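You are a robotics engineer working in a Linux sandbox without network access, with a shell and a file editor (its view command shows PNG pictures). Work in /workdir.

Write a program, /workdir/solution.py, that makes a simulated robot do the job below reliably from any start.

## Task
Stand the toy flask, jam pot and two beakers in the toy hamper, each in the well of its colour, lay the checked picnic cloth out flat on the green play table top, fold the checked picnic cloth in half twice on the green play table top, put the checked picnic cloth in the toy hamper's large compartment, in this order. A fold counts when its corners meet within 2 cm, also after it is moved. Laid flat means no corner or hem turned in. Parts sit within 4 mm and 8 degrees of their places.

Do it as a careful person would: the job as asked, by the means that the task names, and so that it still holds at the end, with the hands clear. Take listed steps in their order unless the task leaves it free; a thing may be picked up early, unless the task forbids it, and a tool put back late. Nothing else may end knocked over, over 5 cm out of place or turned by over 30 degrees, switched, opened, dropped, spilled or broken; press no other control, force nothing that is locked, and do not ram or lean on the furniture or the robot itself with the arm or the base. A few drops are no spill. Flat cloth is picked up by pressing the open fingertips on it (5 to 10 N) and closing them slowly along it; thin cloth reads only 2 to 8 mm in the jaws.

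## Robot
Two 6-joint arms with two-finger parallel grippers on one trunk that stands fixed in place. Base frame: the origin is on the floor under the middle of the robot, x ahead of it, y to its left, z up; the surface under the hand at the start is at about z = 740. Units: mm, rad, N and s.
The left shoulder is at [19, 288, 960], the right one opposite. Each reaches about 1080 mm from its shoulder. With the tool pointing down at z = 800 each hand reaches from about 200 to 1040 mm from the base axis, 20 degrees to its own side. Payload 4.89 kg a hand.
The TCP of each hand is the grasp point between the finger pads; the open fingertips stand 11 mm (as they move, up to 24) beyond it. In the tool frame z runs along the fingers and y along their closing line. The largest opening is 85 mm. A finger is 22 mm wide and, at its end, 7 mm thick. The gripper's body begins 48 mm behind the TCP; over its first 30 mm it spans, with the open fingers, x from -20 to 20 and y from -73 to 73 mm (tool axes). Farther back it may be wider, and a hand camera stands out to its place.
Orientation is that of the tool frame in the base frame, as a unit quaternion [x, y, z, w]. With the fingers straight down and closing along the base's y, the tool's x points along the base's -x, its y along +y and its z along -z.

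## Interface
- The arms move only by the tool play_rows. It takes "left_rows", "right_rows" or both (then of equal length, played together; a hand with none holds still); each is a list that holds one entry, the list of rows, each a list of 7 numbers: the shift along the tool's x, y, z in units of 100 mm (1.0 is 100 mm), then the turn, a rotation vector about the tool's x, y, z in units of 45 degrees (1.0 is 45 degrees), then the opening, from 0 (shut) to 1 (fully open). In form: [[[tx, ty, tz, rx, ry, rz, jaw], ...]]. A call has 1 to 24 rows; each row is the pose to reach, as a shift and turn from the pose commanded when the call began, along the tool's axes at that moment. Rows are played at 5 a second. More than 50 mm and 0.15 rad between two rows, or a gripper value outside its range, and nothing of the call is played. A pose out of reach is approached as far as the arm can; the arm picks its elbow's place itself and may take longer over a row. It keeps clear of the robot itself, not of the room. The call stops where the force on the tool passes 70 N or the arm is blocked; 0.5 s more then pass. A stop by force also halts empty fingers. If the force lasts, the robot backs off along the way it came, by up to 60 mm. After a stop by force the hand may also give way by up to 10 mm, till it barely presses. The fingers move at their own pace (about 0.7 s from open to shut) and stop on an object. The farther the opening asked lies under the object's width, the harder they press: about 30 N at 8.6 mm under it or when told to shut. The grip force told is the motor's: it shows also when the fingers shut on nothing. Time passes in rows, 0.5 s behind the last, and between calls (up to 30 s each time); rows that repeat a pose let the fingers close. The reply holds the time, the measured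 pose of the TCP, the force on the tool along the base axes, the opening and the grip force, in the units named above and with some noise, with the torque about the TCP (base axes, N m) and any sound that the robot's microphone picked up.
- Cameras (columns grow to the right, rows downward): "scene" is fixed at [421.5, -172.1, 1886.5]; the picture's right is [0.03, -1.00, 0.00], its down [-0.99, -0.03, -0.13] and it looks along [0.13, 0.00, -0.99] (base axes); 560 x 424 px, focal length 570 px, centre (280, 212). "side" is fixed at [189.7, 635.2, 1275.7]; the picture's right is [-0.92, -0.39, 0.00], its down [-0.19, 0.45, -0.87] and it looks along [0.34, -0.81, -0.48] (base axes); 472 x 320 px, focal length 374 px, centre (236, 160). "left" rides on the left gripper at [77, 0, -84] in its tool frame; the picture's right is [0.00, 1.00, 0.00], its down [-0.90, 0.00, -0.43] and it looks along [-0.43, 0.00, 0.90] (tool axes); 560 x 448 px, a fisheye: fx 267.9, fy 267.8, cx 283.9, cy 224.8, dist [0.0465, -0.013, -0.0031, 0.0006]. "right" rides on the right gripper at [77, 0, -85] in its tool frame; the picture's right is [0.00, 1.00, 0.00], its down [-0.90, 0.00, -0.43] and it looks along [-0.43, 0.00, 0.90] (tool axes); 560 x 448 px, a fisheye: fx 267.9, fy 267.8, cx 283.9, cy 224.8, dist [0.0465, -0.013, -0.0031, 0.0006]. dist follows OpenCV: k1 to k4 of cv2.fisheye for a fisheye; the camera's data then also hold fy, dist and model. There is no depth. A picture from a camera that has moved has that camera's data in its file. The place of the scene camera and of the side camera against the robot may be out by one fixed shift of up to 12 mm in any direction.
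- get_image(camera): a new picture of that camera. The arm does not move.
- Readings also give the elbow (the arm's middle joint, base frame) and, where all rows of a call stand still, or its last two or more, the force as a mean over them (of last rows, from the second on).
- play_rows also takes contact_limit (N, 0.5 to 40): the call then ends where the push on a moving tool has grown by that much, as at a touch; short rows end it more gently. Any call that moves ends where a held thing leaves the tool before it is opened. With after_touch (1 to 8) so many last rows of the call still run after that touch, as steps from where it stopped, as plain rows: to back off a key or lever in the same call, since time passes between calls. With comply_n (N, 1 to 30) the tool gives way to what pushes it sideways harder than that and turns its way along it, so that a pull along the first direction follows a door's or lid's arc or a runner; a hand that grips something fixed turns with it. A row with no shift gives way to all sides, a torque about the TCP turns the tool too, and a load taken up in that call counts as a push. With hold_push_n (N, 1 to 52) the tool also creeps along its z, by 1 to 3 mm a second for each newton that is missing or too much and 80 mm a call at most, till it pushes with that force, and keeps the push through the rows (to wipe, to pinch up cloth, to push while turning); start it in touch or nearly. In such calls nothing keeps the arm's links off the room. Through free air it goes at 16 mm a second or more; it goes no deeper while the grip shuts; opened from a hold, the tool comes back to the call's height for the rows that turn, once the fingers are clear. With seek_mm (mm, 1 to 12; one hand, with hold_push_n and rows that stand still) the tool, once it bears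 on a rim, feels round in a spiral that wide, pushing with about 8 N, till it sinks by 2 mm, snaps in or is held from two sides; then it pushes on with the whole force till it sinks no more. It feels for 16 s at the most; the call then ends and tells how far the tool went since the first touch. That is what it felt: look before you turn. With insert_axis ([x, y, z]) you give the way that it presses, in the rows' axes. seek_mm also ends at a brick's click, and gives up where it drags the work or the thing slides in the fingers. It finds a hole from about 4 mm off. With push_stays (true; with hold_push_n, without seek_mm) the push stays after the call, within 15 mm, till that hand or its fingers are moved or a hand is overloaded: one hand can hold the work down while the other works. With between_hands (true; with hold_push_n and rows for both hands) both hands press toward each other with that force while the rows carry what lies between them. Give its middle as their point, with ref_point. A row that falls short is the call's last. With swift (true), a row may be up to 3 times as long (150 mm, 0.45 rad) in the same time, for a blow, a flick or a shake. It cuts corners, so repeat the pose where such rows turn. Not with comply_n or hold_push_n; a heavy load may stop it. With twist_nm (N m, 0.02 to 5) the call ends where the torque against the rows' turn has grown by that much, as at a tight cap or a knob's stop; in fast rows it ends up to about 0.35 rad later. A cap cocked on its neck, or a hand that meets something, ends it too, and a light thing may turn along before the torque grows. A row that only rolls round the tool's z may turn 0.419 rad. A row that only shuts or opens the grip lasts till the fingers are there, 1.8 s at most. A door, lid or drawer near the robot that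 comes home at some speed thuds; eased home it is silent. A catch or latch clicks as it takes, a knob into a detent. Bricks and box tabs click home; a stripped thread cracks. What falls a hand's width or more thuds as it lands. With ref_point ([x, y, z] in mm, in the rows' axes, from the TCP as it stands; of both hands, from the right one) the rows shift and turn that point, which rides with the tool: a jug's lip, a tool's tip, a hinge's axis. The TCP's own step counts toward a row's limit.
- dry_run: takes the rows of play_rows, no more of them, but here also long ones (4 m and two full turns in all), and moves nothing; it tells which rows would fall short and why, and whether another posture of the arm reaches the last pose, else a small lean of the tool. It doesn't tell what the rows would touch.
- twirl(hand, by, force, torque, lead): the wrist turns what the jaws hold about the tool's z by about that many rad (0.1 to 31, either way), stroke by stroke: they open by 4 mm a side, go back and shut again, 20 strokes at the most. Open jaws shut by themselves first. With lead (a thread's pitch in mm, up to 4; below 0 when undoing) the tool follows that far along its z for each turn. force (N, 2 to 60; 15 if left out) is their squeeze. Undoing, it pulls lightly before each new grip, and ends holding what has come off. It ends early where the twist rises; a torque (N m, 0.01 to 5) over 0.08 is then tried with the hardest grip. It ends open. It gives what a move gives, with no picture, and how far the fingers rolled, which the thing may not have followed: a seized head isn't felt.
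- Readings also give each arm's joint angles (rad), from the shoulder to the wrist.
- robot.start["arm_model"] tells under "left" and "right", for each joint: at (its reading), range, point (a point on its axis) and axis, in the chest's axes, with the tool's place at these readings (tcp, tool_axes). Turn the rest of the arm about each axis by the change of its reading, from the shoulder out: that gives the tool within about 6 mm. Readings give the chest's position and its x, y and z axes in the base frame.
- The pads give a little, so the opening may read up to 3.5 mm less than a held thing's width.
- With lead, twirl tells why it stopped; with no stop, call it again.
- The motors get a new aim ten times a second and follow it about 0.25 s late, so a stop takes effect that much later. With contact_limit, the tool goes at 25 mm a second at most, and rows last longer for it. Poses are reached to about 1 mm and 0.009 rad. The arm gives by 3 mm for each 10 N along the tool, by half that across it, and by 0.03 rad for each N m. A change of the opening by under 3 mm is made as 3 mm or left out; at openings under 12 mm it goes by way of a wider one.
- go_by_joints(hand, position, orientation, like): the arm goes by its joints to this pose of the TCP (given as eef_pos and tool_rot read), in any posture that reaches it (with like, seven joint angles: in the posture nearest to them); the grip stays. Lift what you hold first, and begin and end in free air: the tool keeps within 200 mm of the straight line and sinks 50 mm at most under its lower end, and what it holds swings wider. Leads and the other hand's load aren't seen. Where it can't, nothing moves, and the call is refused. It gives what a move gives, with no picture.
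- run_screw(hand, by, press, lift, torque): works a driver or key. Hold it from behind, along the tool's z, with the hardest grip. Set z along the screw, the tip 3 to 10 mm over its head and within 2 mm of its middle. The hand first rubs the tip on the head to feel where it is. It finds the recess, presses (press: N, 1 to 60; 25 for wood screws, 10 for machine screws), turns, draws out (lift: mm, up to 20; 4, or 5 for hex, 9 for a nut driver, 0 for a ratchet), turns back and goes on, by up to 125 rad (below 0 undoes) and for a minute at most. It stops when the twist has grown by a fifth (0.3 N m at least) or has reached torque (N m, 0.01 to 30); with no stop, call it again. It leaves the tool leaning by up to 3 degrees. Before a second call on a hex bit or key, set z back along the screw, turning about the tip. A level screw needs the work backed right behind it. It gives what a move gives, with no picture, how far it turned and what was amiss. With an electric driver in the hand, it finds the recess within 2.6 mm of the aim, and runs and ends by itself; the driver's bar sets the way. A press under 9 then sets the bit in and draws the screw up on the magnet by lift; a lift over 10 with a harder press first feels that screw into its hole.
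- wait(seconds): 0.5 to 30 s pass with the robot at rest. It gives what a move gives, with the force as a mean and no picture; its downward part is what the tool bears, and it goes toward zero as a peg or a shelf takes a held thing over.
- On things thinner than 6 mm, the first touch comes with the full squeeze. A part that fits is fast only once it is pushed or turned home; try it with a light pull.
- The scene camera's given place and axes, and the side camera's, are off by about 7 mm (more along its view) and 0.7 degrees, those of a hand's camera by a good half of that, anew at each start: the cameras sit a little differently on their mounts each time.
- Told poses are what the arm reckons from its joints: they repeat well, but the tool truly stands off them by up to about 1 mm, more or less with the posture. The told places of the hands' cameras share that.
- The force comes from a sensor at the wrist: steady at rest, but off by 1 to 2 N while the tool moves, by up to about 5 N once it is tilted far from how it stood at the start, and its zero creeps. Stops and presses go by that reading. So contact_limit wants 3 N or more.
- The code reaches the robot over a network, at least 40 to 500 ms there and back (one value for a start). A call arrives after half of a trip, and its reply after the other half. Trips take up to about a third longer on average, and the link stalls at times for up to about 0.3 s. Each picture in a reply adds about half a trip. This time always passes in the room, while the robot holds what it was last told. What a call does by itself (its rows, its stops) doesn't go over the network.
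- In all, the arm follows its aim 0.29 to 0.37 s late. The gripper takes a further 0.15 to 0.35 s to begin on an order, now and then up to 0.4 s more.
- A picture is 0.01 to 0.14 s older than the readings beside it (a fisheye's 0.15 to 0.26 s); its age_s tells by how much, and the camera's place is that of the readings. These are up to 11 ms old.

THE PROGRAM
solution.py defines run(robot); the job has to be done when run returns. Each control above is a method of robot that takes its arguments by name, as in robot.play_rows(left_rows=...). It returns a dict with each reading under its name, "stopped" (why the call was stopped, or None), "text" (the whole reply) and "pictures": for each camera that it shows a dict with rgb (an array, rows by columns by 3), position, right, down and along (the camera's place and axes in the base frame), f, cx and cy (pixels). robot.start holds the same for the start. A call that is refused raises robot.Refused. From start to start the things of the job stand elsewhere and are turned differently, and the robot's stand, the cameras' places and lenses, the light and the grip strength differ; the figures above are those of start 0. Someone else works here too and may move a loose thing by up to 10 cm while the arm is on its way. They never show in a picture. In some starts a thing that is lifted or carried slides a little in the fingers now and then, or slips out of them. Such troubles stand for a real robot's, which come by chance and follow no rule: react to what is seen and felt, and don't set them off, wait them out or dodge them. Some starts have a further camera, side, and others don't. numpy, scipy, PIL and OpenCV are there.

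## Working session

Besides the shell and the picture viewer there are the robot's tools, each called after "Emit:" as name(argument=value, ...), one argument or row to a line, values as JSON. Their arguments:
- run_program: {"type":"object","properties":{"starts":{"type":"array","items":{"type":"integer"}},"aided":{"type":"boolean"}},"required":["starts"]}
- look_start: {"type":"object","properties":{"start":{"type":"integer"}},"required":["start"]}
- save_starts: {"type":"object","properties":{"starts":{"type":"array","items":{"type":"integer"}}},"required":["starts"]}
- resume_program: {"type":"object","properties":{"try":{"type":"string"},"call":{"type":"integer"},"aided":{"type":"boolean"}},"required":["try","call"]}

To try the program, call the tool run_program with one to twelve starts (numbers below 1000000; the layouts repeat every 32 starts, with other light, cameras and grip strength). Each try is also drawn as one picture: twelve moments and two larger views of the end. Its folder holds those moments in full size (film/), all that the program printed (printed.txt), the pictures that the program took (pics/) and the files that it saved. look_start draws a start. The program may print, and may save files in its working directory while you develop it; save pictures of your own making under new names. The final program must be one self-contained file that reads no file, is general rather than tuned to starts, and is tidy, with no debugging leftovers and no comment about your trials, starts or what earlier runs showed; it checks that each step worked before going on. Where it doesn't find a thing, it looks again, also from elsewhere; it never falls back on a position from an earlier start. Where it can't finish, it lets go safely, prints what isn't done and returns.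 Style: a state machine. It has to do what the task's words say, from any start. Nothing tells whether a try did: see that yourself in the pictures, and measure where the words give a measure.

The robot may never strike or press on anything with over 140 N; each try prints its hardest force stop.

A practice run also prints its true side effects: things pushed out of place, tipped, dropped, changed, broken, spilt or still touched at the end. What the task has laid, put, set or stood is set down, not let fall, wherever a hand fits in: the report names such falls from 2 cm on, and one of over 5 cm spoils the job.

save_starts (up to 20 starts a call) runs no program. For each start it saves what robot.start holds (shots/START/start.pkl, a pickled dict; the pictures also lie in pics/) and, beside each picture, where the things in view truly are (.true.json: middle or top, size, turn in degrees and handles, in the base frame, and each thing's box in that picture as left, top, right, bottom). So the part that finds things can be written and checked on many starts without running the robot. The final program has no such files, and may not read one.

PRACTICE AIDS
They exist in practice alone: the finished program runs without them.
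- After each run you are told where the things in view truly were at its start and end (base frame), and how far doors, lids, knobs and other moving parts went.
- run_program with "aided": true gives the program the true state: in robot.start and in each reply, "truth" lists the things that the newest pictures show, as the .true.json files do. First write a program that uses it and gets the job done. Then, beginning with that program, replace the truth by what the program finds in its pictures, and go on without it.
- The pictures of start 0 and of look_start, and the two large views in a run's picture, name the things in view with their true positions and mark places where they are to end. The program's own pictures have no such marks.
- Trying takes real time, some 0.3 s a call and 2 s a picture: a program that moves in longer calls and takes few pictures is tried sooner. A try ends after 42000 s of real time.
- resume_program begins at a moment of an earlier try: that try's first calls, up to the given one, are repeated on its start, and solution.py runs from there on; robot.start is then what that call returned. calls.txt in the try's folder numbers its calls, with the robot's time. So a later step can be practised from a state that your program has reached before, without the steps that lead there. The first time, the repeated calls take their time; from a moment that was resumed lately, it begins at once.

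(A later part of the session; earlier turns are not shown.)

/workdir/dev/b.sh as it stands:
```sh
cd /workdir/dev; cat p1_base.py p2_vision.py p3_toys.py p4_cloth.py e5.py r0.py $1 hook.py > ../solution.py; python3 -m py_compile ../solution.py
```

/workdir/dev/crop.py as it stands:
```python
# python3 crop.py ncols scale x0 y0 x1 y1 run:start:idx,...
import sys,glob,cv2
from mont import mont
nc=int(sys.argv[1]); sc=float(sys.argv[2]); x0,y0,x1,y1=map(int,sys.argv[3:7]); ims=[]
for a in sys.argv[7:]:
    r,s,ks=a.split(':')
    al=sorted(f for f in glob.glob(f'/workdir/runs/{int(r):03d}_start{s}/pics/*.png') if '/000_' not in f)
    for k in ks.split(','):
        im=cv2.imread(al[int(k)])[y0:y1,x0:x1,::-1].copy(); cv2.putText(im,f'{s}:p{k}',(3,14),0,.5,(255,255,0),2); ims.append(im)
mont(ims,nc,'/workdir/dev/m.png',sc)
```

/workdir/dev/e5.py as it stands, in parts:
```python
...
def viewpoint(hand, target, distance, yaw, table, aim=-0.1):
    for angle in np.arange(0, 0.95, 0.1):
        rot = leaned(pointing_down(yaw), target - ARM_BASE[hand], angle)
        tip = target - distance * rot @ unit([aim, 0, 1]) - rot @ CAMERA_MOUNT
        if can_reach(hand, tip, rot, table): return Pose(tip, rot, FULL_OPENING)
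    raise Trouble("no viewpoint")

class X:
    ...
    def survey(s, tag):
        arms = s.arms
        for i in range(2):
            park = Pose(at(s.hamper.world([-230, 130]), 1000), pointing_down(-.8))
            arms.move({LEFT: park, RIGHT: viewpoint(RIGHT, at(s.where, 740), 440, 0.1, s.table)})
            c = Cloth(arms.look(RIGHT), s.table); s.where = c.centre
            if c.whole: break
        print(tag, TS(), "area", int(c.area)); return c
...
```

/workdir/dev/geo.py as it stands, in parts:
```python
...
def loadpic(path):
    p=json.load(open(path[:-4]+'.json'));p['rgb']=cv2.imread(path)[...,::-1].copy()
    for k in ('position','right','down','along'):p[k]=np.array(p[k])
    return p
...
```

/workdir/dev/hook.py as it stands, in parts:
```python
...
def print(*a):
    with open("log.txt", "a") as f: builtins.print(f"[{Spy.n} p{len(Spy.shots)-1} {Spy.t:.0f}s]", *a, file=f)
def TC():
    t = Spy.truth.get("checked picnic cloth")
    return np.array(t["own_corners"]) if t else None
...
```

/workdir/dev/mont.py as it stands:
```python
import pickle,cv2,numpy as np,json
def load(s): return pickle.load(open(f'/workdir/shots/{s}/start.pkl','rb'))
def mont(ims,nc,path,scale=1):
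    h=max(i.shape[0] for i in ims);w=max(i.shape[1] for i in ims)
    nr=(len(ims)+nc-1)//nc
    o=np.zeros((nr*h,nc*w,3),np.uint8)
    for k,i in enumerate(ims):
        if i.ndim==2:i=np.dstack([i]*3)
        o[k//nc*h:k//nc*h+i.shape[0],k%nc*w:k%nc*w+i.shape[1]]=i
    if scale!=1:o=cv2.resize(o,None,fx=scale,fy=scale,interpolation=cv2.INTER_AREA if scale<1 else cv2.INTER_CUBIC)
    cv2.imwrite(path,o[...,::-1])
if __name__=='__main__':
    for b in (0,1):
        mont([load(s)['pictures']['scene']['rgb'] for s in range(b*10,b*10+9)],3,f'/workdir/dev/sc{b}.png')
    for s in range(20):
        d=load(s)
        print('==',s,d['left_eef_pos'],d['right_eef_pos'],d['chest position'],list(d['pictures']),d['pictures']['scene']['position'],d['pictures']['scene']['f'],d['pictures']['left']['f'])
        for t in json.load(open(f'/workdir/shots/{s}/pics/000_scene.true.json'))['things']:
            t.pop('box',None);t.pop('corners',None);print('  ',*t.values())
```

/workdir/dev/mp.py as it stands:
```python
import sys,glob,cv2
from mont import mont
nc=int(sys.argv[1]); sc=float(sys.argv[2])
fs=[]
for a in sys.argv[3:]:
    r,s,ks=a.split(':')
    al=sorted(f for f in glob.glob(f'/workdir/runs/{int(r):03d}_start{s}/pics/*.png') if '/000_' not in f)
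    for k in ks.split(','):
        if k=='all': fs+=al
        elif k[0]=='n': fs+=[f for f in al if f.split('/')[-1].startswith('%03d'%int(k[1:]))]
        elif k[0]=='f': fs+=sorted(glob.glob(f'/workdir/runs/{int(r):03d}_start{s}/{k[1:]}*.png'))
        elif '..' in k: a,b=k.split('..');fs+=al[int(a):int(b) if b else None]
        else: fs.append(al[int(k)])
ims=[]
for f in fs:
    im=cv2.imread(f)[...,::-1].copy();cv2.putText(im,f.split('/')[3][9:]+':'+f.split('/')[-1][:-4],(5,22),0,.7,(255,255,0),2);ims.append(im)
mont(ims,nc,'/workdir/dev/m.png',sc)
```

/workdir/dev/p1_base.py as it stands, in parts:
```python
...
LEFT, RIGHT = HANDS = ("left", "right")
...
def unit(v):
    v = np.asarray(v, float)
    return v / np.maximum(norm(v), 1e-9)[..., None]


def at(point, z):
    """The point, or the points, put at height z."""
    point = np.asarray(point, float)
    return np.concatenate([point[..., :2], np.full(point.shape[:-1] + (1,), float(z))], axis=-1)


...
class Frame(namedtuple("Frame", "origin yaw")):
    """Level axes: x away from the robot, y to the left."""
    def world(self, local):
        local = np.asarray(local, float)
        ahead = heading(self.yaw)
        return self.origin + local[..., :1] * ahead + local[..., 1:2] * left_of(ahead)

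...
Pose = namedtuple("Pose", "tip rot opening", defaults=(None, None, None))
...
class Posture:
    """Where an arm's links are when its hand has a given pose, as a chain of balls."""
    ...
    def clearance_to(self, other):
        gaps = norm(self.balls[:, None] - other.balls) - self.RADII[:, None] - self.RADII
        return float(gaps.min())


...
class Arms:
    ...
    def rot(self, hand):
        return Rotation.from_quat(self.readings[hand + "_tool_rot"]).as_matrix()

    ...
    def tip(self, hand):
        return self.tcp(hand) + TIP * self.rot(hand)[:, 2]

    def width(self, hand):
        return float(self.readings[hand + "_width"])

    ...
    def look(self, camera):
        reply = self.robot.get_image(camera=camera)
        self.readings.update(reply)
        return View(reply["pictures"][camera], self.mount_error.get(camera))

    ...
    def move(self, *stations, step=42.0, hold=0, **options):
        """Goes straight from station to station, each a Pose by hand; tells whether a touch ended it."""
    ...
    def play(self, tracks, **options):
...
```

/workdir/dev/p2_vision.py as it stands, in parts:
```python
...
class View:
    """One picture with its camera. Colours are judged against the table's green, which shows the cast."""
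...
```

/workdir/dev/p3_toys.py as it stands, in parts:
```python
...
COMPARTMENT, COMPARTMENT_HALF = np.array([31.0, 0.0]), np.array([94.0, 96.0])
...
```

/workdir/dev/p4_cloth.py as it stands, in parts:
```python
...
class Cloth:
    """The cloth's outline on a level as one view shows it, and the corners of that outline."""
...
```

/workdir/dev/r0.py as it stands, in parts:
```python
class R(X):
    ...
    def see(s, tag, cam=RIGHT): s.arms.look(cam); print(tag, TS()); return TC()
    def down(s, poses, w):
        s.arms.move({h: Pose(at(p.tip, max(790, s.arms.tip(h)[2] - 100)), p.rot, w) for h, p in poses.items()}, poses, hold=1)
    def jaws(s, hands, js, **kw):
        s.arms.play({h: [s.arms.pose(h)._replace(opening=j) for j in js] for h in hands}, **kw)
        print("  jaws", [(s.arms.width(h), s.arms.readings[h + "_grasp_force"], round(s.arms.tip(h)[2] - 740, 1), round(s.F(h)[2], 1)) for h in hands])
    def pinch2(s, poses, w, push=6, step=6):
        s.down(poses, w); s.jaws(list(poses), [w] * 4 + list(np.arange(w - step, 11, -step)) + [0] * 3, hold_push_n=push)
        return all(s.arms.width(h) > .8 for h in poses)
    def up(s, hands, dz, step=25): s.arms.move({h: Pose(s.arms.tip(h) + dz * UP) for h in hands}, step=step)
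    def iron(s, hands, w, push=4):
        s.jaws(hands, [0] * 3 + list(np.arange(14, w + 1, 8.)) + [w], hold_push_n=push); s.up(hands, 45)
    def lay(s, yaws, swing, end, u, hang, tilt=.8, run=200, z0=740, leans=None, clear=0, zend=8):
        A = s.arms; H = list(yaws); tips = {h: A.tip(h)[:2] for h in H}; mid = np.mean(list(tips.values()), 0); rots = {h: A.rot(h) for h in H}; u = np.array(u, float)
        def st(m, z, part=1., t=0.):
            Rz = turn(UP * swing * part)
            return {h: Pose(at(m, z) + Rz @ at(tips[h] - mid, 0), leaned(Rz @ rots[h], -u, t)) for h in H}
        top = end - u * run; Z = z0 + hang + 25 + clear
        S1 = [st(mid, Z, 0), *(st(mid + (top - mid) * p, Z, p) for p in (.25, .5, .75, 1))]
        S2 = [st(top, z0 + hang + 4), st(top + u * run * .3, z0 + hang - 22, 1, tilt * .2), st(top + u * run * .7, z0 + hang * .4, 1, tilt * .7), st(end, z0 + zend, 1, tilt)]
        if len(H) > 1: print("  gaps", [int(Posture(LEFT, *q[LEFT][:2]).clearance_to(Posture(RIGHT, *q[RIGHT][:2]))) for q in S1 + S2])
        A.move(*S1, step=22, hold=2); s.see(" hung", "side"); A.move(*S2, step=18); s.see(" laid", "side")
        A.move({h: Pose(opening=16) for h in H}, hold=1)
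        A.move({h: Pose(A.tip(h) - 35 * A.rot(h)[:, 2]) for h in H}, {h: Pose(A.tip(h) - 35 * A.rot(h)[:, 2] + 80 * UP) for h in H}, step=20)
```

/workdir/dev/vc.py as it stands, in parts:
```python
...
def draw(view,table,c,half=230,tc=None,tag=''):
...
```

View /workdir/dev/m.png

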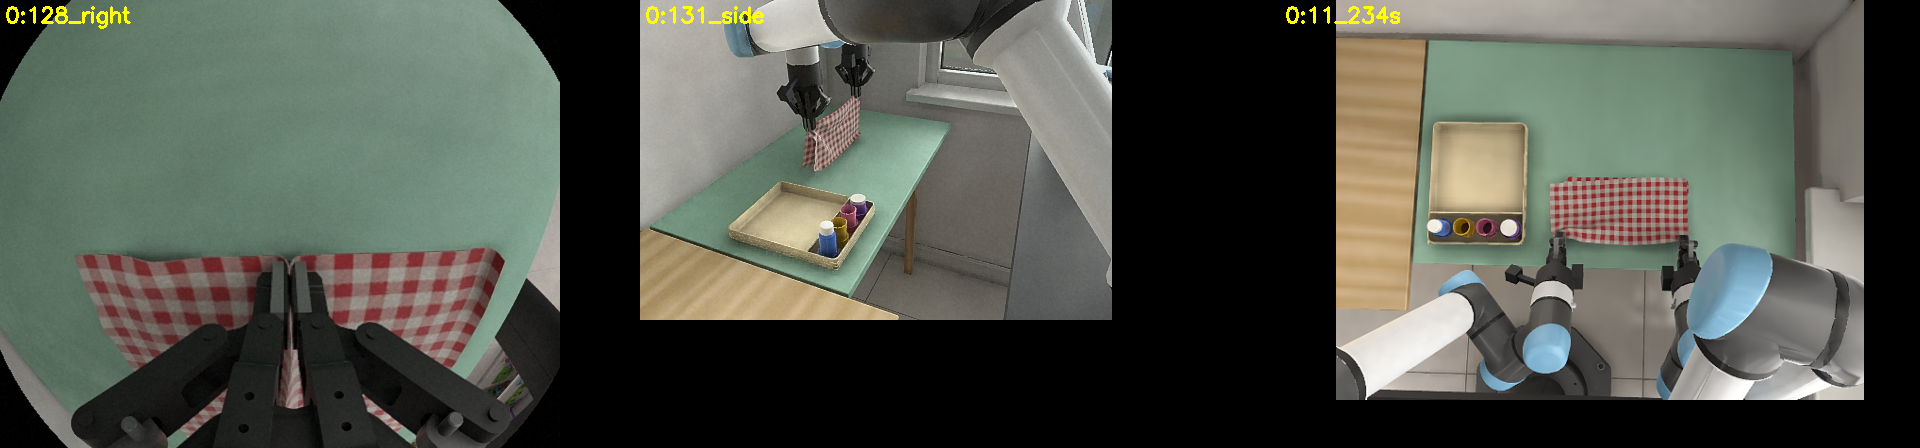

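```bash
cd /workdir/dev; cat > r2.py <<'EOF'

def run(robot):
    s = R(robot); A = s.arms; c = s.see("start"); P = pointing_down
    s.pinch2({LEFT: Pose(np.array([456 + 25, -72 - 16, 745.]), P(-np.pi / 2)), RIGHT: Pose(np.array([454 + 25, -357 + 14, 745.]), P(np.pi / 2))}, 44); A.look(LEFT); s.see("pinched")
    A.play({h: [Pose(A.tip(h) + [-j * .62, 0, 0], A.rot(h), j) for j in [0, 0, 0, 14, 22, 30, 38, 46, 52, 52]] for h in HANDS}, hold_push_n=4); s.up(HANDS, 60)
    k = s.survey("ironed"); c = TC()
    a, b = (c[0, :2] + c[1, :2]) / 2 - [0, 14], (c[3, :2] + c[2, :2]) / 2 + [0, 14]
    s.pinch2({LEFT: Pose(at(a, 745), P(-np.pi / 2)), RIGHT: Pose(at(b, 745), P(np.pi / 2))}, 36); s.see("pinched")
    s.lay(dict.fromkeys(HANDS), 0, np.array([540, -220.]), (-1, 0), 124, .7)
    k = s.survey("fold1"); c = TC(); lo, hi = k.outline.min(0), k.outline.max(0); print(lo, hi); y = c[:, 1].mean()
    g = {LEFT: Pose(np.array([lo[0] + 16, y, 750]), P(0, .35)), RIGHT: Pose(np.array([min(c[:, 0]) - 13, y, 748]), P(0, -.2))}
    print(Posture(LEFT, *g[LEFT][:2]).clearance_to(Posture(RIGHT, *g[RIGHT][:2])))
    A.move({RIGHT: Pose(at(g[RIGHT].tip, 850), g[RIGHT].rot, 48)}); A.move({LEFT: Pose(at(g[LEFT].tip, 850), g[LEFT].rot, 48)})
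    s.pinch2(g, 44); A.look(LEFT); s.see("pinched")
    s.lay(dict.fromkeys(HANDS), -np.pi / 2, np.array([560, -220.]), (-1, 0), 120, .7)
    k = s.survey("fold2"); A.move({RIGHT: viewpoint(RIGHT, at(k.centre, 745), 220, .8, s.table, -.45)}); A.look(RIGHT); A.look("side")
    lo, hi = k.outline.min(0), k.outline.max(0); print(lo, hi)
    A.move({LEFT: Pose(np.array([420, 450, 1000.]), P(0))})
    s.pinch2({RIGHT: Pose(np.array([lo[0] + 12, k.centre[1], 752]), P(np.pi / 2))}, 44); s.see("pinched")
    s.lay({RIGHT: 0}, -np.pi / 2, s.hamper.world(COMPARTMENT + [0, 55]), (0, 1), 125, .3, 150, 744, clear=40, zend=12)
    A.move({RIGHT: viewpoint(RIGHT, at(s.hamper.world(COMPARTMENT), 745), 220, .8, s.table, -.45)}); s.see("end"); A.look("side")
EOF
sh b.sh r2.py
```

```text
(no output)
```

Emit:
resume_program(
  try="007_start0",
  call=96,
  aided=true,
)

```text
start 0: the program ran to its end; ended at 271 s after 23 calls; force stops 0; side effects: none; picture: runs/010_start0/film.png
truly, at the start (base frame, mm): toy flask middle [512.0, -102.0, 781.0], turned -81.0 degrees; toy beaker middle [659.0, -127.0, 765.0], turned -69.0 degrees; toy beaker middle [632.0, -62.0, 765.0], turned 62.0 degrees; toy jam pot middle [704.0, -64.0, 764.0], turned 19.0 degrees; checked picnic cloth middle [604.0, -351.0, 759.0], its own corners [[525.0, -363.0, 743.0], [530.0, -272.0, 741.0], [571.0, -286.0, 742.0], [663.0, -477.0, 743.0]], 23% lying open; green play table top top [675.0, -185.0, 740.0], turned 90.0 degrees; toy hamper's large compartment top [631.0, 83.0, 744.0], turned 90.0 degrees; toy hamper middle [600.0, 83.0, 755.0], turned -90.0 degrees
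truly, at the end (base frame, mm): toy flask middle [500.0, 158.0, 785.0], turned -81.0 degrees; toy beaker middle [502.0, 110.0, 769.0], turned -69.0 degrees; toy beaker middle [503.0, 63.0, 769.0], turned 62.0 degrees; toy jam pot middle [503.0, 14.0, 768.0], turned 87.0 degrees; checked picnic cloth middle [627.0, -141.0, 751.0], its own corners [[663.0, -52.0, 741.0], [617.0, -77.0, 745.0], [521.0, -146.0, 754.0], [734.0, -245.0, 741.0]], 40% lying open; green play table top top [675.0, -185.0, 740.0], turned 90.0 degrees; toy hamper's large compartment top [631.0, 89.0, 744.0], turned 91.0 degrees; toy hamper middle [599.0, 89.0, 755.0], turned -89.0 degrees
CRASH
```

```bash
cd /workdir/dev; cut -c1-200 ../runs/010_start0/log.txt | grep -v '^  '; python3 crop.py 5 1 100 20 460 360 10:0:2,3,4,5,6,7,8,9,10
```

```text
[2 p0 216s] start 736,-70,8 465,-82,15 460,-357,14 736,-360,1 open 0.97 top 15
[4 p0 231s]   jaws [(5.2, 5.9, 1.8, 6.6), (1.9, 29.4, 2.1, 5.8)]
[6 p2 231s] pinched 719,-75,8 482,-91,11 479,-352,15 708,-366,1 open 0.85 top 26
[10 p3 239s] ironed 719,-75,8 449,-89,17 439,-353,9 705,-367,1 open 0.95 top 17 area 86270
[12 p3 249s]   jaws [(1.9, 29.9, 1.3, 6.2), (0.0, 24.1, 1.0, 5.3)]
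[13 p4 249s] pinched 700,-75,8 464,-85,17 436,-352,14 691,-367,1 open 0.87 top 17
[13 p4 249s]   gaps [144, 144, 144, 144, 144, 144, 144, 144, 144]
[15 p5 254s]  hung 741,-57,30 707,-53,37 553,-137,13 725,-266,1 open 0.36 top 160
[17 p6 258s]  laid 658,-54,2 614,-78,3 521,-146,14 734,-245,1 open 0.4 top 45
[21 p7 266s] fold1 663,-52,1 617,-77,5 521,-146,14 734,-245,1 open 0.4 top 46 area 35059
[21 p7 266s] [ 520.2 -272.8] [732.8 -37.8]
[21 p7 266s] -56.76723879405559
[23 p7 271s]   ! ['left hand out of reach, approached as far as the arm can: row 9 (row 9: the arm would meet the other arm; shor']
[23 p7 271s] CRASH ^^^^
<run_path>.Trouble: the left hand fell short of its pose

[23 p7 271s] real 363Traceback (most recent call last):
  File "/workdir/dev/crop.py", line 9, in <module>
    im=cv2.imread(al[int(k)])[y0:y1,x0:x1,::-1].copy(); cv2.putText(im,f'{s}:p{k}',(3,14),0,.5,(255,255,0),2); ims.append(im)
                  ~~^^^^^^^^
IndexError: list index out of range
```

View /workdir/dev/m.png

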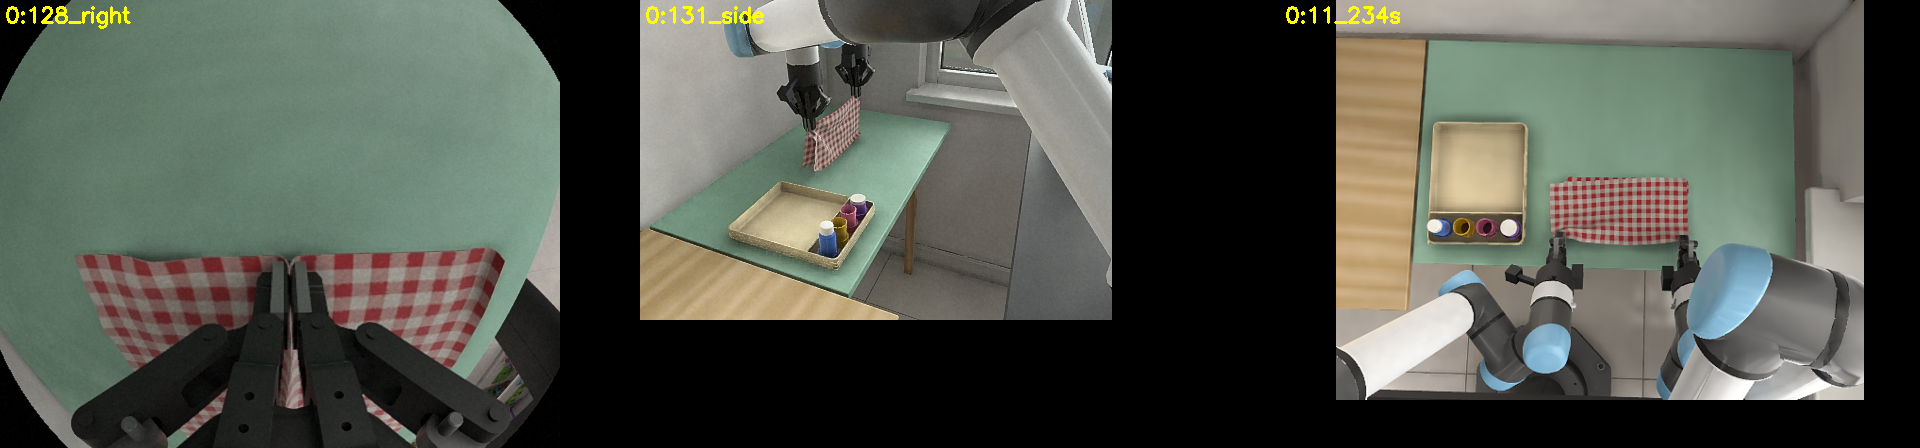

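```bash
cd /workdir/dev; sed -i "s/^    for k in ks.split(','):/    for k in [k for k in ks.split(',') if not k.isdigit() or int(k)<len(al)]:/" crop.py mp.py; sed -i "1a import os; os.system('rm -f /workdir/dev/m.png')" crop.py mp.py
python3 - <<'EOF'
s=open('r2.py').read()
a=s.index("    s.pinch2({LEFT: Pose(np.array([456"); b=s.index('    k = s.survey("ironed")')
s=s[:a]+'''    d = {LEFT: unit([-1, 1]), RIGHT: unit([-1, -.4])}; k = {LEFT: np.array([455, -72.]), RIGHT: np.array([454, -357.])}
    s.down({LEFT: Pose(at(k[LEFT] - 45 * d[LEFT], 744), P(-3 * np.pi / 4)), RIGHT: Pose(at(k[RIGHT] - 45 * d[RIGHT], 744), P(1.9))}, 0)
    A.move({h: Pose(at(k[h] - 8 * d[h], 744)) for h in HANDS}, step=8); s.jaws(HANDS, [0] * 20, hold_push_n=6); s.see("pressing"); s.up(HANDS, 50)
'''+s[b:]
s=s.replace("P(np.pi / 2))}, 36)","P(np.pi / 2))}, 48)").replace("s.pinch2(g, 44)","s.pinch2(g, 50)").replace("0), 124, .7)","0), 120, .7)")
open('r2.py','w').write(s)
s=open('r0.py').read()
s=s.replace('''        return all(s.arms.width(h) > .8 for h in poses)''','''        if any(s.arms.width(h) < .5 for h in poses) and w < 64: s.iron(list(poses), w); s.pinch2(poses, w + 8, 8)''')
open('r0.py','w').write(s)
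EOF
sh b.sh r2.py
```

```text
(no output)
```

Emit:
resume_program(
  try="007_start0",
  call=96,
  aided=true,
)

```text
start 0: the program ran to its end; ended at 332 s after 47 calls; force stops 0; side effects: none; picture: runs/011_start0/film.png
truly, at the start (base frame, mm): toy flask middle [512.0, -102.0, 781.0], turned -81.0 degrees; toy beaker middle [659.0, -127.0, 765.0], turned -69.0 degrees; toy beaker middle [632.0, -62.0, 765.0], turned 62.0 degrees; toy jam pot middle [704.0, -64.0, 764.0], turned 19.0 degrees; checked picnic cloth middle [604.0, -351.0, 759.0], its own corners [[525.0, -363.0, 743.0], [530.0, -272.0, 741.0], [571.0, -286.0, 742.0], [663.0, -477.0, 743.0]], 23% lying open; green play table top top [675.0, -185.0, 740.0], turned 90.0 degrees; toy hamper's large compartment top [631.0, 83.0, 744.0], turned 90.0 degrees; toy hamper middle [600.0, 83.0, 755.0], turned -90.0 degrees
truly, at the end (base frame, mm): toy flask middle [500.0, 158.0, 785.0], turned -81.0 degrees; toy beaker middle [502.0, 110.0, 769.0], turned -69.0 degrees; toy beaker middle [503.0, 63.0, 769.0], turned 62.0 degrees; toy jam pot middle [503.0, 14.0, 768.0], turned 87.0 degrees; checked picnic cloth middle [579.0, -102.0, 755.0], its own corners [[487.0, -95.0, 752.0], [597.0, -222.0, 741.0], [592.0, -222.0, 741.0], [538.0, -74.0, 741.0]], 25% lying open; green play table top top [675.0, -185.0, 740.0], turned 90.0 degrees; toy hamper's large compartment top [631.0, 89.0, 744.0], turned 91.0 degrees; toy hamper middle [599.0, 89.0, 755.0], turned -89.0 degrees; small yellow t-shirt middle [527.0, 570.0, 762.0], its own corners (two of the hem, then the upper outer ends) [[476.0, 547.0, 743.0], [531.0, 576.0, 742.0], [559.0, 508.0, 741.0], [483.0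, 685.0, 741.0]], the middle of its top edge [572.0, 605.0, 742.0], 22% lying open
CRASH
```

```bash
cd /workdir/dev; cut -c1-160 ../runs/011_start0/log.txt | grep -v '^  '; python3 crop.py 5 0.95 80 20 480 340 11:0:3,6,7,8,9,10,11,12,13,15
```

```text
[2 p0 216s] start 736,-70,8 465,-82,15 460,-357,14 736,-360,1 open 0.97 top 15
[5 p0 228s]   jaws [(0.0, 24.2, 1.1, 8.1), (0.0, 23.9, 1.2, 1.0)]
[6 p1 228s] pressing 736,-70,8 447,-72,2 449,-358,1 736,-360,1 open 0.98 top 9
[9 p2 233s] ironed 736,-70,8 451,-74,12 451,-358,8 736,-360,1 open 0.98 top 12 area 85609
[11 p2 253s]   jaws [(2.2, 4.7, 1.4, 4.6), (1.9, 11.6, 1.0, 5.8)]
[12 p3 253s] pinched 719,-67,8 467,-72,13 468,-360,8 722,-359,1 open 0.87 top 25
[12 p3 253s]   gaps [155, 155, 155, 155, 155, 155, 155, 155, 153]
[14 p4 257s]  hung 759,-73,13 735,-75,15 732,-361,14 755,-363,13 open 0.1 top 156
[16 p5 262s]  laid 668,-76,15 669,-74,1 672,-363,1 673,-364,2 open 0.5 top 19
[20 p6 269s] fold1 668,-76,15 669,-74,1 672,-363,1 673,-364,3 open 0.5 top 15 area 43731
[20 p6 269s] [ 522.8 -367.8] [675.2 -69. ]
[20 p6 269s] 37.20306165356689
[24 p6 282s]   jaws [(2.2, 29.5, 5.1, 7.4), (3.3, 29.5, 3.5, 6.4)]
[26 p8 282s] pinched 677,-106,18 674,-97,1 678,-341,1 682,-339,2 open 0.44 top 25
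[26 p8 282s]   gaps [32, 32, 32, 32, 32, 32, 32, 32, 32]
[29 p9 289s]  hung 783,-302,29 758,-290,15 758,-293,14 748,-293,21 open 0.07 top 164
[31 p10 293s]  laid 676,-306,12 693,-292,2 691,-294,2 681,-300,1 open 0.26 top 24
[35 p11 301s] fold2 677,-304,14 693,-292,2 692,-294,2 681,-300,1 open 0.27 top 24 area 23015
[38 p13 303s] [ 539.  -306.5] [ 701.5 -146.7]
[41 p13 313s]   jaws [(0.0, 24.0, 1.9, 5.5)]
[42 p13 316s]   jaws [(44.0, 0.1, 0.0, 1.4)]
[45 p13 327s]   jaws [(1.1, 6.7, 1.9, 7.8)]
[46 p14 327s] pinched 666,-302,13 684,-290,2 683,-293,2 673,-299,1 open 0.26 top 26
[47 p14 332s]   ! ['stopped in row 20 (right hand): the held thing left the tool; the commanded pose is now the measured one']
[47 p14 332s] CRASH ^^^^^^^^^^^^^^^^^^^^^^^^^^^^^^^^^^^^^^^^^^^^^^^^^^^^^^^^^^^^^^^^^^^^^^^^^^^^^^^^^^^^^^^^^^^^^^
<run_path>.Slipped: stopped in row 20 (right hand): the held thing left the tool; the commanded pose is now the measured one

[47 p14 332s] real 1041
```

View /workdir/dev/m.png

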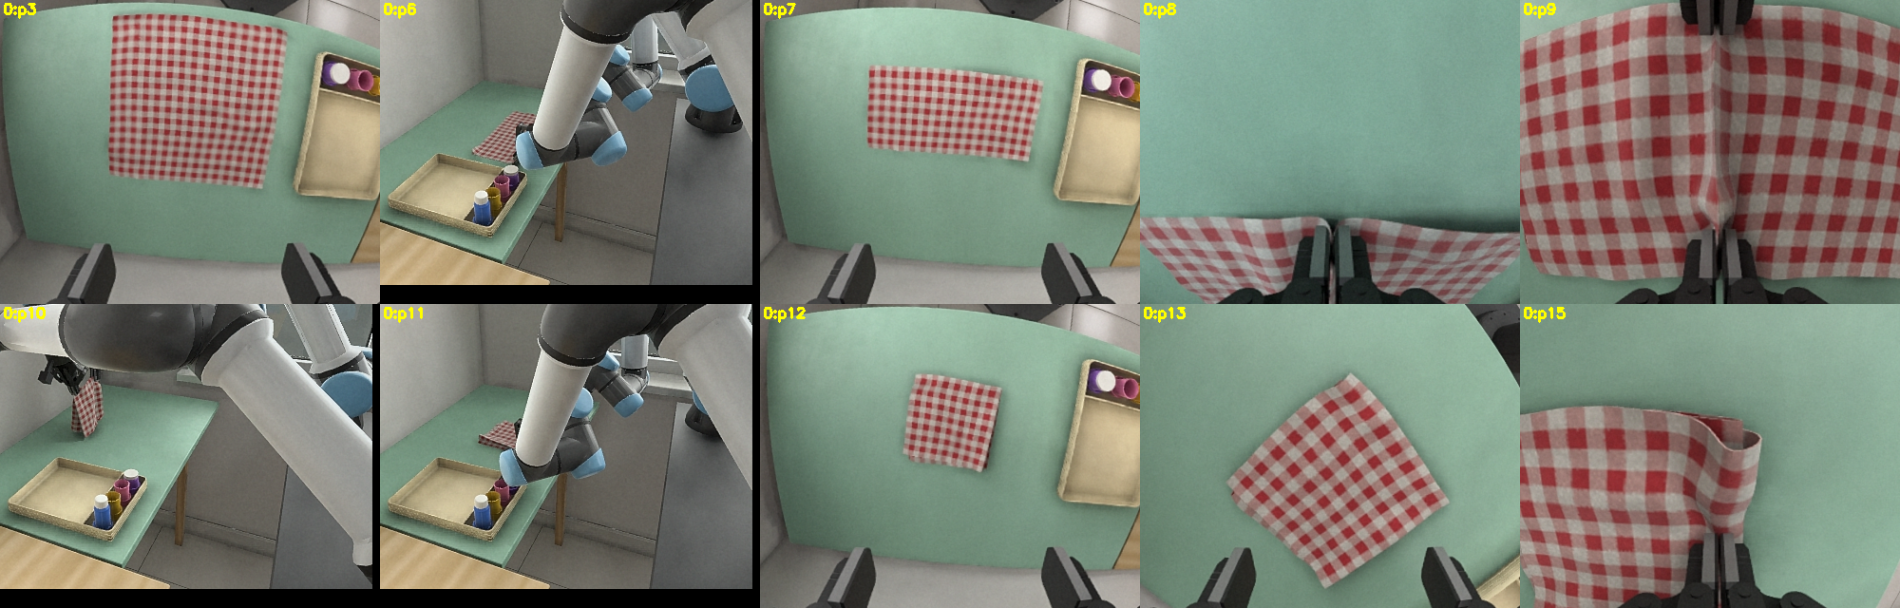

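```bash
cd /workdir/dev
sed -n '95,98p;114,118p' ../runs/011_start0/calls.txt; head -2 ../runs/011_start0/calls.txt
sed -i 's/clear=0, zend=8):/clear=0, zend=8, op=16):/; s/Pose(opening=16) for h in H/Pose(opening=op) for h in H/' r0.py
cat > r3.py <<'EOF'

def run(robot):
    s = R(robot); A = s.arms; P = pointing_down
    k = s.survey("fold1"); c = TC(); lo, hi = k.outline.min(0), k.outline.max(0); y = (lo[1] + hi[1]) / 2
    g = {LEFT: Pose(np.array([lo[0] + 22, y, 750]), P(0, .35)), RIGHT: Pose(np.array([hi[0] - 18, y, 748]), P(0, -.2))}
    A.move({RIGHT: Pose(at(g[RIGHT].tip, 850), g[RIGHT].rot, 48)}); A.move({LEFT: Pose(at(g[LEFT].tip, 850), g[LEFT].rot, 48)})
    s.pinch2(g, 54); A.look(LEFT); s.see("pinched")
    s.lay(dict.fromkeys(HANDS), -np.pi / 2, np.array([560, -220.]), (-1, 0), 120, 0., zend=7, op=30)
    k = s.survey("fold2"); lo, hi = k.outline.min(0), k.outline.max(0); print(lo, hi)
    A.move({LEFT: Pose(np.array([420, 450, 1000.]), P(0)), RIGHT: Pose(np.array([570, -270, 800.]), P(np.pi / 2, .5), 85)}); A.look(RIGHT)
    s.down({RIGHT: Pose(np.array([556, -220, 747.]), P(np.pi / 2))}, 50); A.look(RIGHT); s.jaws([RIGHT], [40, 30, 20, 12, 0, 0]); s.see("pinched")
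    s.lay({RIGHT: 0}, -3 * np.pi / 2 + 2 * np.pi - np.pi, s.hamper.world(COMPARTMENT + [0, 52]), (0, 1), 120, .3, 140, 744, clear=40, zend=9)
    A.move({RIGHT: viewpoint(RIGHT, at(s.hamper.world(COMPARTMENT), 745), 220, .8, s.table, -.45)}); s.see("end"); A.look("side")
EOF
sh b.sh r3.py
```

```text
95 214.7 s play_rows
96 214.8 s get_image
97 216.0 s wait
98 216.2 s get_image
114 265.6 s play_rows
115 269.1 s play_rows
116 269.3 s get_image
117 271.5 s play_rows
118 274.7 s play_rows
1 3.5 s play_rows
2 3.7 s get_image
```

Emit:
resume_program(
  try="011_start0",
  call=116,
  aided=true,
)

```text
start 0: the program ran to its end; ended at 338 s after 34 calls; force stops 0; side effects: none; picture: runs/012_start0/film.png
truly, at the start (base frame, mm): toy flask middle [512.0, -102.0, 781.0], turned -81.0 degrees; toy beaker middle [659.0, -127.0, 765.0], turned -69.0 degrees; toy beaker middle [632.0, -62.0, 765.0], turned 62.0 degrees; toy jam pot middle [704.0, -64.0, 764.0], turned 19.0 degrees; checked picnic cloth middle [604.0, -351.0, 759.0], its own corners [[525.0, -363.0, 743.0], [530.0, -272.0, 741.0], [571.0, -286.0, 742.0], [663.0, -477.0, 743.0]], 23% lying open; green play table top top [675.0, -185.0, 740.0], turned 90.0 degrees; toy hamper's large compartment top [631.0, 83.0, 744.0], turned 90.0 degrees; toy hamper middle [600.0, 83.0, 755.0], turned -90.0 degrees
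truly, at the end (base frame, mm): toy flask middle [500.0, 158.0, 785.0], turned -81.0 degrees; toy beaker middle [502.0, 110.0, 769.0], turned -69.0 degrees; toy beaker middle [503.0, 63.0, 769.0], turned 62.0 degrees; toy jam pot middle [503.0, 14.0, 768.0], turned 87.0 degrees; checked picnic cloth middle [635.0, 45.0, 761.0], its own corners [[551.0, 28.0, 745.0], [697.0, -55.0, 746.0], [691.0, -38.0, 750.0], [590.0, 1.0, 751.0]], 26% lying open; green play table top top [675.0, -185.0, 740.0], turned 90.0 degrees; toy hamper's large compartment top [631.0, 89.0, 744.0], turned 91.0 degrees; toy hamper middle [599.0, 89.0, 755.0], turned -89.0 degrees; small yellow t-shirt middle [527.0, 570.0, 762.0], its own corners (two of the hem, then the upper outer ends) [[476.0, 547.0, 743.0], [531.0, 576.0, 742.0], [559.0, 508.0, 741.0], [483.0, 685.0, 741.0]], the middle of its top edge [572.0, 605.0, 742.0], 22% lying open
```

```bash
cd /workdir/dev; cut -c1-160 ../runs/012_start0/log.txt | grep -v '^  '; python3 crop.py 5 0.95 80 20 480 340 12:0:3,5,6,7,8,9,10,11,12,13
```

```text
[3 p0 272s] fold1 668,-76,15 669,-74,1 672,-363,1 673,-364,3 open 0.5 top 15 area 43685
[7 p0 291s]   jaws [(3.7, 8.2, 5.2, 6.5), (3.7, 8.0, 3.5, 7.5)]
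[9 p2 291s] pinched 671,-105,15 672,-106,1 669,-333,1 670,-334,3 open 0.4 top 28
[9 p2 291s]   gaps [29, 29, 29, 29, 29, 29, 29, 29, 29]
[12 p3 298s]  hung 783,-297,30 752,-293,29 751,-297,29 737,-299,30 open 0.07 top 169
[14 p4 302s]  laid 673,-299,18 672,-298,3 672,-302,2 668,-302,1 open 0.23 top 31
[18 p5 310s] fold2 675,-299,18 673,-298,3 673,-303,2 669,-302,1 open 0.25 top 18 area 21959
[18 p5 310s] [ 532.8 -304. ] [ 694. -149.]
[23 p7 320s]   jaws [(9.6, 27.9, 7.8, 0.8)]
[24 p8 320s] pinched 663,-299,20 673,-298,3 673,-303,2 669,-302,1 open 0.24 top 26
[27 p9 328s]  hung 565,-29,72 669,-98,1 676,-59,24 595,7,42 open 0.12 top 201
[29 p10 332s]  laid 551,28,5 699,-55,15 693,-37,14 590,1,11 open 0.25 top 57
[33 p11 338s] end 551,28,5 697,-55,6 691,-38,10 590,1,11 open 0.26 top 57
[34 p12 338s] real 1039
```

View /workdir/dev/m.png

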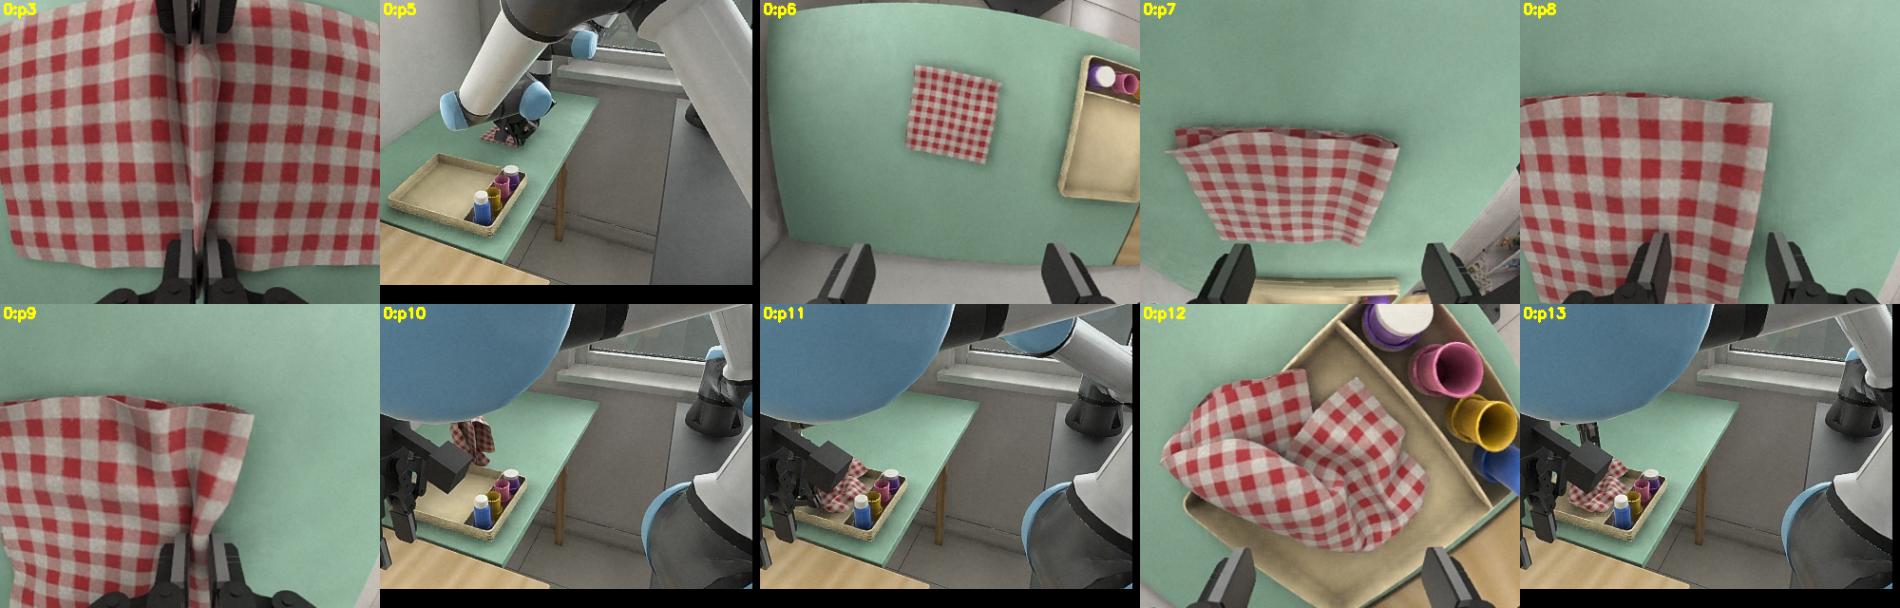

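```bash
cd /workdir/dev
cat > r4.py <<'EOF'

def run(robot):
    s = R(robot); A = s.arms; P = pointing_down
    k = s.survey("fold2"); o = k.outline; y0, y1 = np.percentile(o[:, 1], [4, 96])
    x = [o[np.abs(o[:, 1] - y) < 8, 0].min() for y in (y1 - 20, y0 + 18)]; print(x, y0, y1)
    g = {LEFT: Pose(np.array([x[0] + 31, y1 - 20, 752]), P(-np.pi / 2, .2)), RIGHT: Pose(np.array([x[1] + 31, y0 + 18, 752]), P(np.pi / 2, .2))}
    A.move({RIGHT: Pose(at(g[RIGHT].tip, 850), g[RIGHT].rot, 48)}); A.move({LEFT: Pose(at(g[LEFT].tip, 850), g[LEFT].rot, 48)})
    s.pinch2(g, 50, 9); A.look(LEFT); s.see("pinched")
    s.lay(dict.fromkeys(HANDS), 0, s.hamper.world(COMPARTMENT + [-34, 0]), (-1, 0), 100, 0., 122, 744, clear=40, zend=9, op=34)
    A.move({LEFT: Pose(np.array([420, 450, 1000.]), P(0))})
    A.move({RIGHT: viewpoint(RIGHT, at(s.hamper.world(COMPARTMENT), 745), 220, .8, s.table, -.45)}); s.see("end"); A.look("side")
EOF
sh b.sh r4.py
```

```text
(no output)
```

Emit:
resume_program(
  try="012_start0",
  call=134,
  aided=true,
)

```text
start 0: the program ran to its end; ended at 354 s after 20 calls; force stops 0; side effects: none; picture: runs/013_start0/film.png
truly, at the start (base frame, mm): toy flask middle [512.0, -102.0, 781.0], turned -81.0 degrees; toy beaker middle [659.0, -127.0, 765.0], turned -69.0 degrees; toy beaker middle [632.0, -62.0, 765.0], turned 62.0 degrees; toy jam pot middle [704.0, -64.0, 764.0], turned 19.0 degrees; checked picnic cloth middle [604.0, -351.0, 759.0], its own corners [[525.0, -363.0, 743.0], [530.0, -272.0, 741.0], [571.0, -286.0, 742.0], [663.0, -477.0, 743.0]], 23% lying open; green play table top top [675.0, -185.0, 740.0], turned 90.0 degrees; toy hamper's large compartment top [631.0, 83.0, 744.0], turned 90.0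 degrees; toy hamper middle [600.0, 83.0, 755.0], turned -90.0 degrees
truly, at the end (base frame, mm): toy flask middle [500.0, 158.0, 785.0], turned -81.0 degrees; toy beaker middle [502.0, 110.0, 769.0], turned -69.0 degrees; toy beaker middle [503.0, 63.0, 769.0], turned 62.0 degrees; toy jam pot middle [503.0, 14.0, 768.0], turned 87.0 degrees; checked picnic cloth middle [628.0, 86.0, 752.0], its own corners [[674.0, 7.0, 761.0], [674.0, 11.0, 746.0], [668.0, 4.0, 745.0], [674.0, 16.0, 745.0]], 21% lying open; green play table top top [675.0, -185.0, 740.0], turned 90.0 degrees; toy hamper's large compartment top [631.0, 89.0, 744.0], turned 91.0 degrees; toy hamper middle [599.0, 89.0, 755.0], turned -89.0 degrees; small yellow t-shirt middle [527.0, 570.0, 762.0], its own corners (two of the hem, then the upper outer ends) [[476.0, 547.0, 743.0], [531.0, 576.0, 742.0], [559.0, 508.0, 741.0], [483.0, 685.0, 741.0]], the middle of its top edge [572.0, 605.0, 742.0], 22% lying open
```

```bash
cd /workdir/dev; cut -c1-160 ../runs/013_start0/log.txt | grep -v '^  '; python3 crop.py 5 0.9 80 0 500 380 13:0:2,3,4,5,6
```

```text
[3 p0 312s] fold2 675,-299,18 673,-298,3 673,-303,2 669,-302,1 open 0.25 top 18 area 21968
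[3 p0 312s] [544.0, 532.75] -302.4970017075946 -150.25
[7 p0 331s]   jaws [(6.7, 3.6, 4.5, 9.4), (7.8, 7.9, 4.0, 9.7)]
[9 p2 331s] pinched 649,-302,18 648,-302,3 647,-306,2 646,-306,1 open 0.19 top 26
[9 p2 331s]   gaps [73, 73, 73, 73, 73, 73, 73, 73, 73]
[12 p3 339s]  hung 739,19,86 716,21,85 714,14,84 700,15,83 open 0.07 top 190
[14 p4 344s]  laid 670,5,19 671,11,6 666,3,6 674,16,5 open 0.19 top 34
[19 p5 353s] end 674,7,21 674,11,6 668,4,5 674,16,5 open 0.21 top 35
[20 p6 353s] real 896
```

View /workdir/dev/m.png

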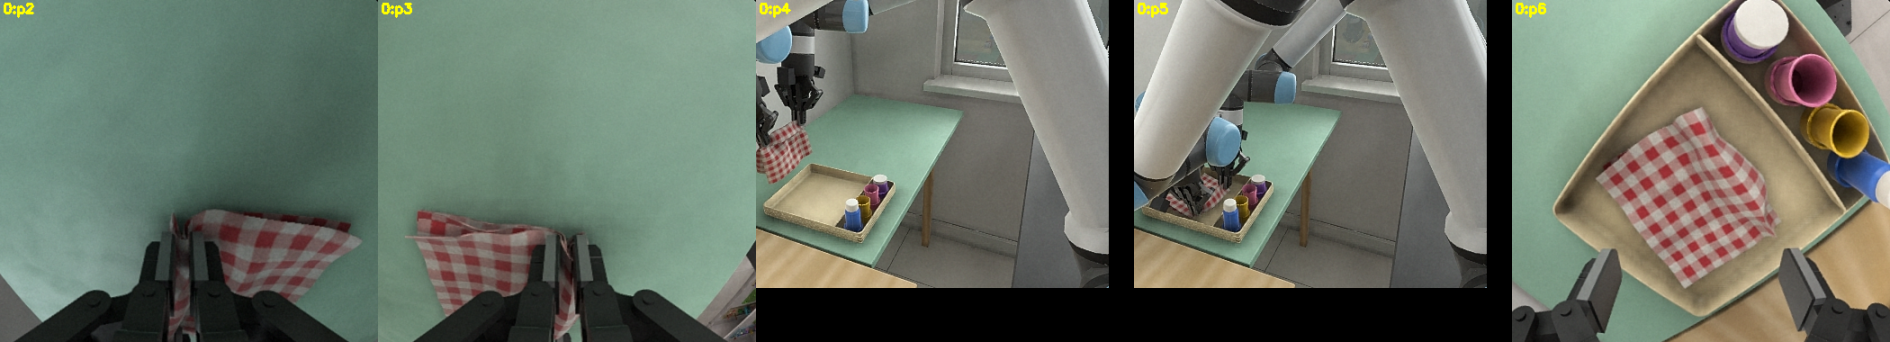

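```bash
cd /workdir/dev
cat > vs.py <<'EOF'
# survey pictures with perception overlay: python3 vs.py ncols scale half run:start:idx,...
import sys,os; os.system('rm -f /workdir/dev/m.png')
from vc import *
def shot(r,s,k):
    d=f'/workdir/runs/{int(r):03d}_start{s}'; S=pickle.load(open(d+'/shots.pkl','rb'))
    al=sorted(f for f in glob.glob(d+'/pics/*.png') if '/000_' not in f)[-len(S['shots']):]; sh=S['shots'][k]
    v=View(loadpic(al[k]),S['keep'].get('cal') if sh['cam']=='right' else None); h=Frame(*S['keep'].get('hamper',(np.array([599.,89]),0.)))
    return v,h,Frame(h.origin+[75,-268],0.),sh
def tcl(sh):
    t=[t for t in sh['truth'] or [] if t['name']=='checked picnic cloth']; return t[0] if t else {}
if __name__=='__main__':
    ims=[]
    for a in sys.argv[4:]:
        r,s,ks=a.split(':')
        for k in ks.split(','):
            v,h,table,sh=shot(r,s,int(k)); c=Cloth(v,table); t=tcl(sh)
            ims.append(draw(v,table,c,int(sys.argv[3]),t.get('own_corners'),f"{s}:p{k} {t.get('lies_open','')} a{c.area/290**2:.2f}"))
    mont(ims,int(sys.argv[1]),'/workdir/dev/m.png',float(sys.argv[2]))
EOF
python3 vs.py 5 0.88 215 7:18:19,22,25,28,31 7:10:19,21,25,28,31 7:13:19,22 7:8:24 7:3:33 7:5:19 7:5:32 7:2:21,24 7:1:32 7:16:32
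```

```text
(no output)
```

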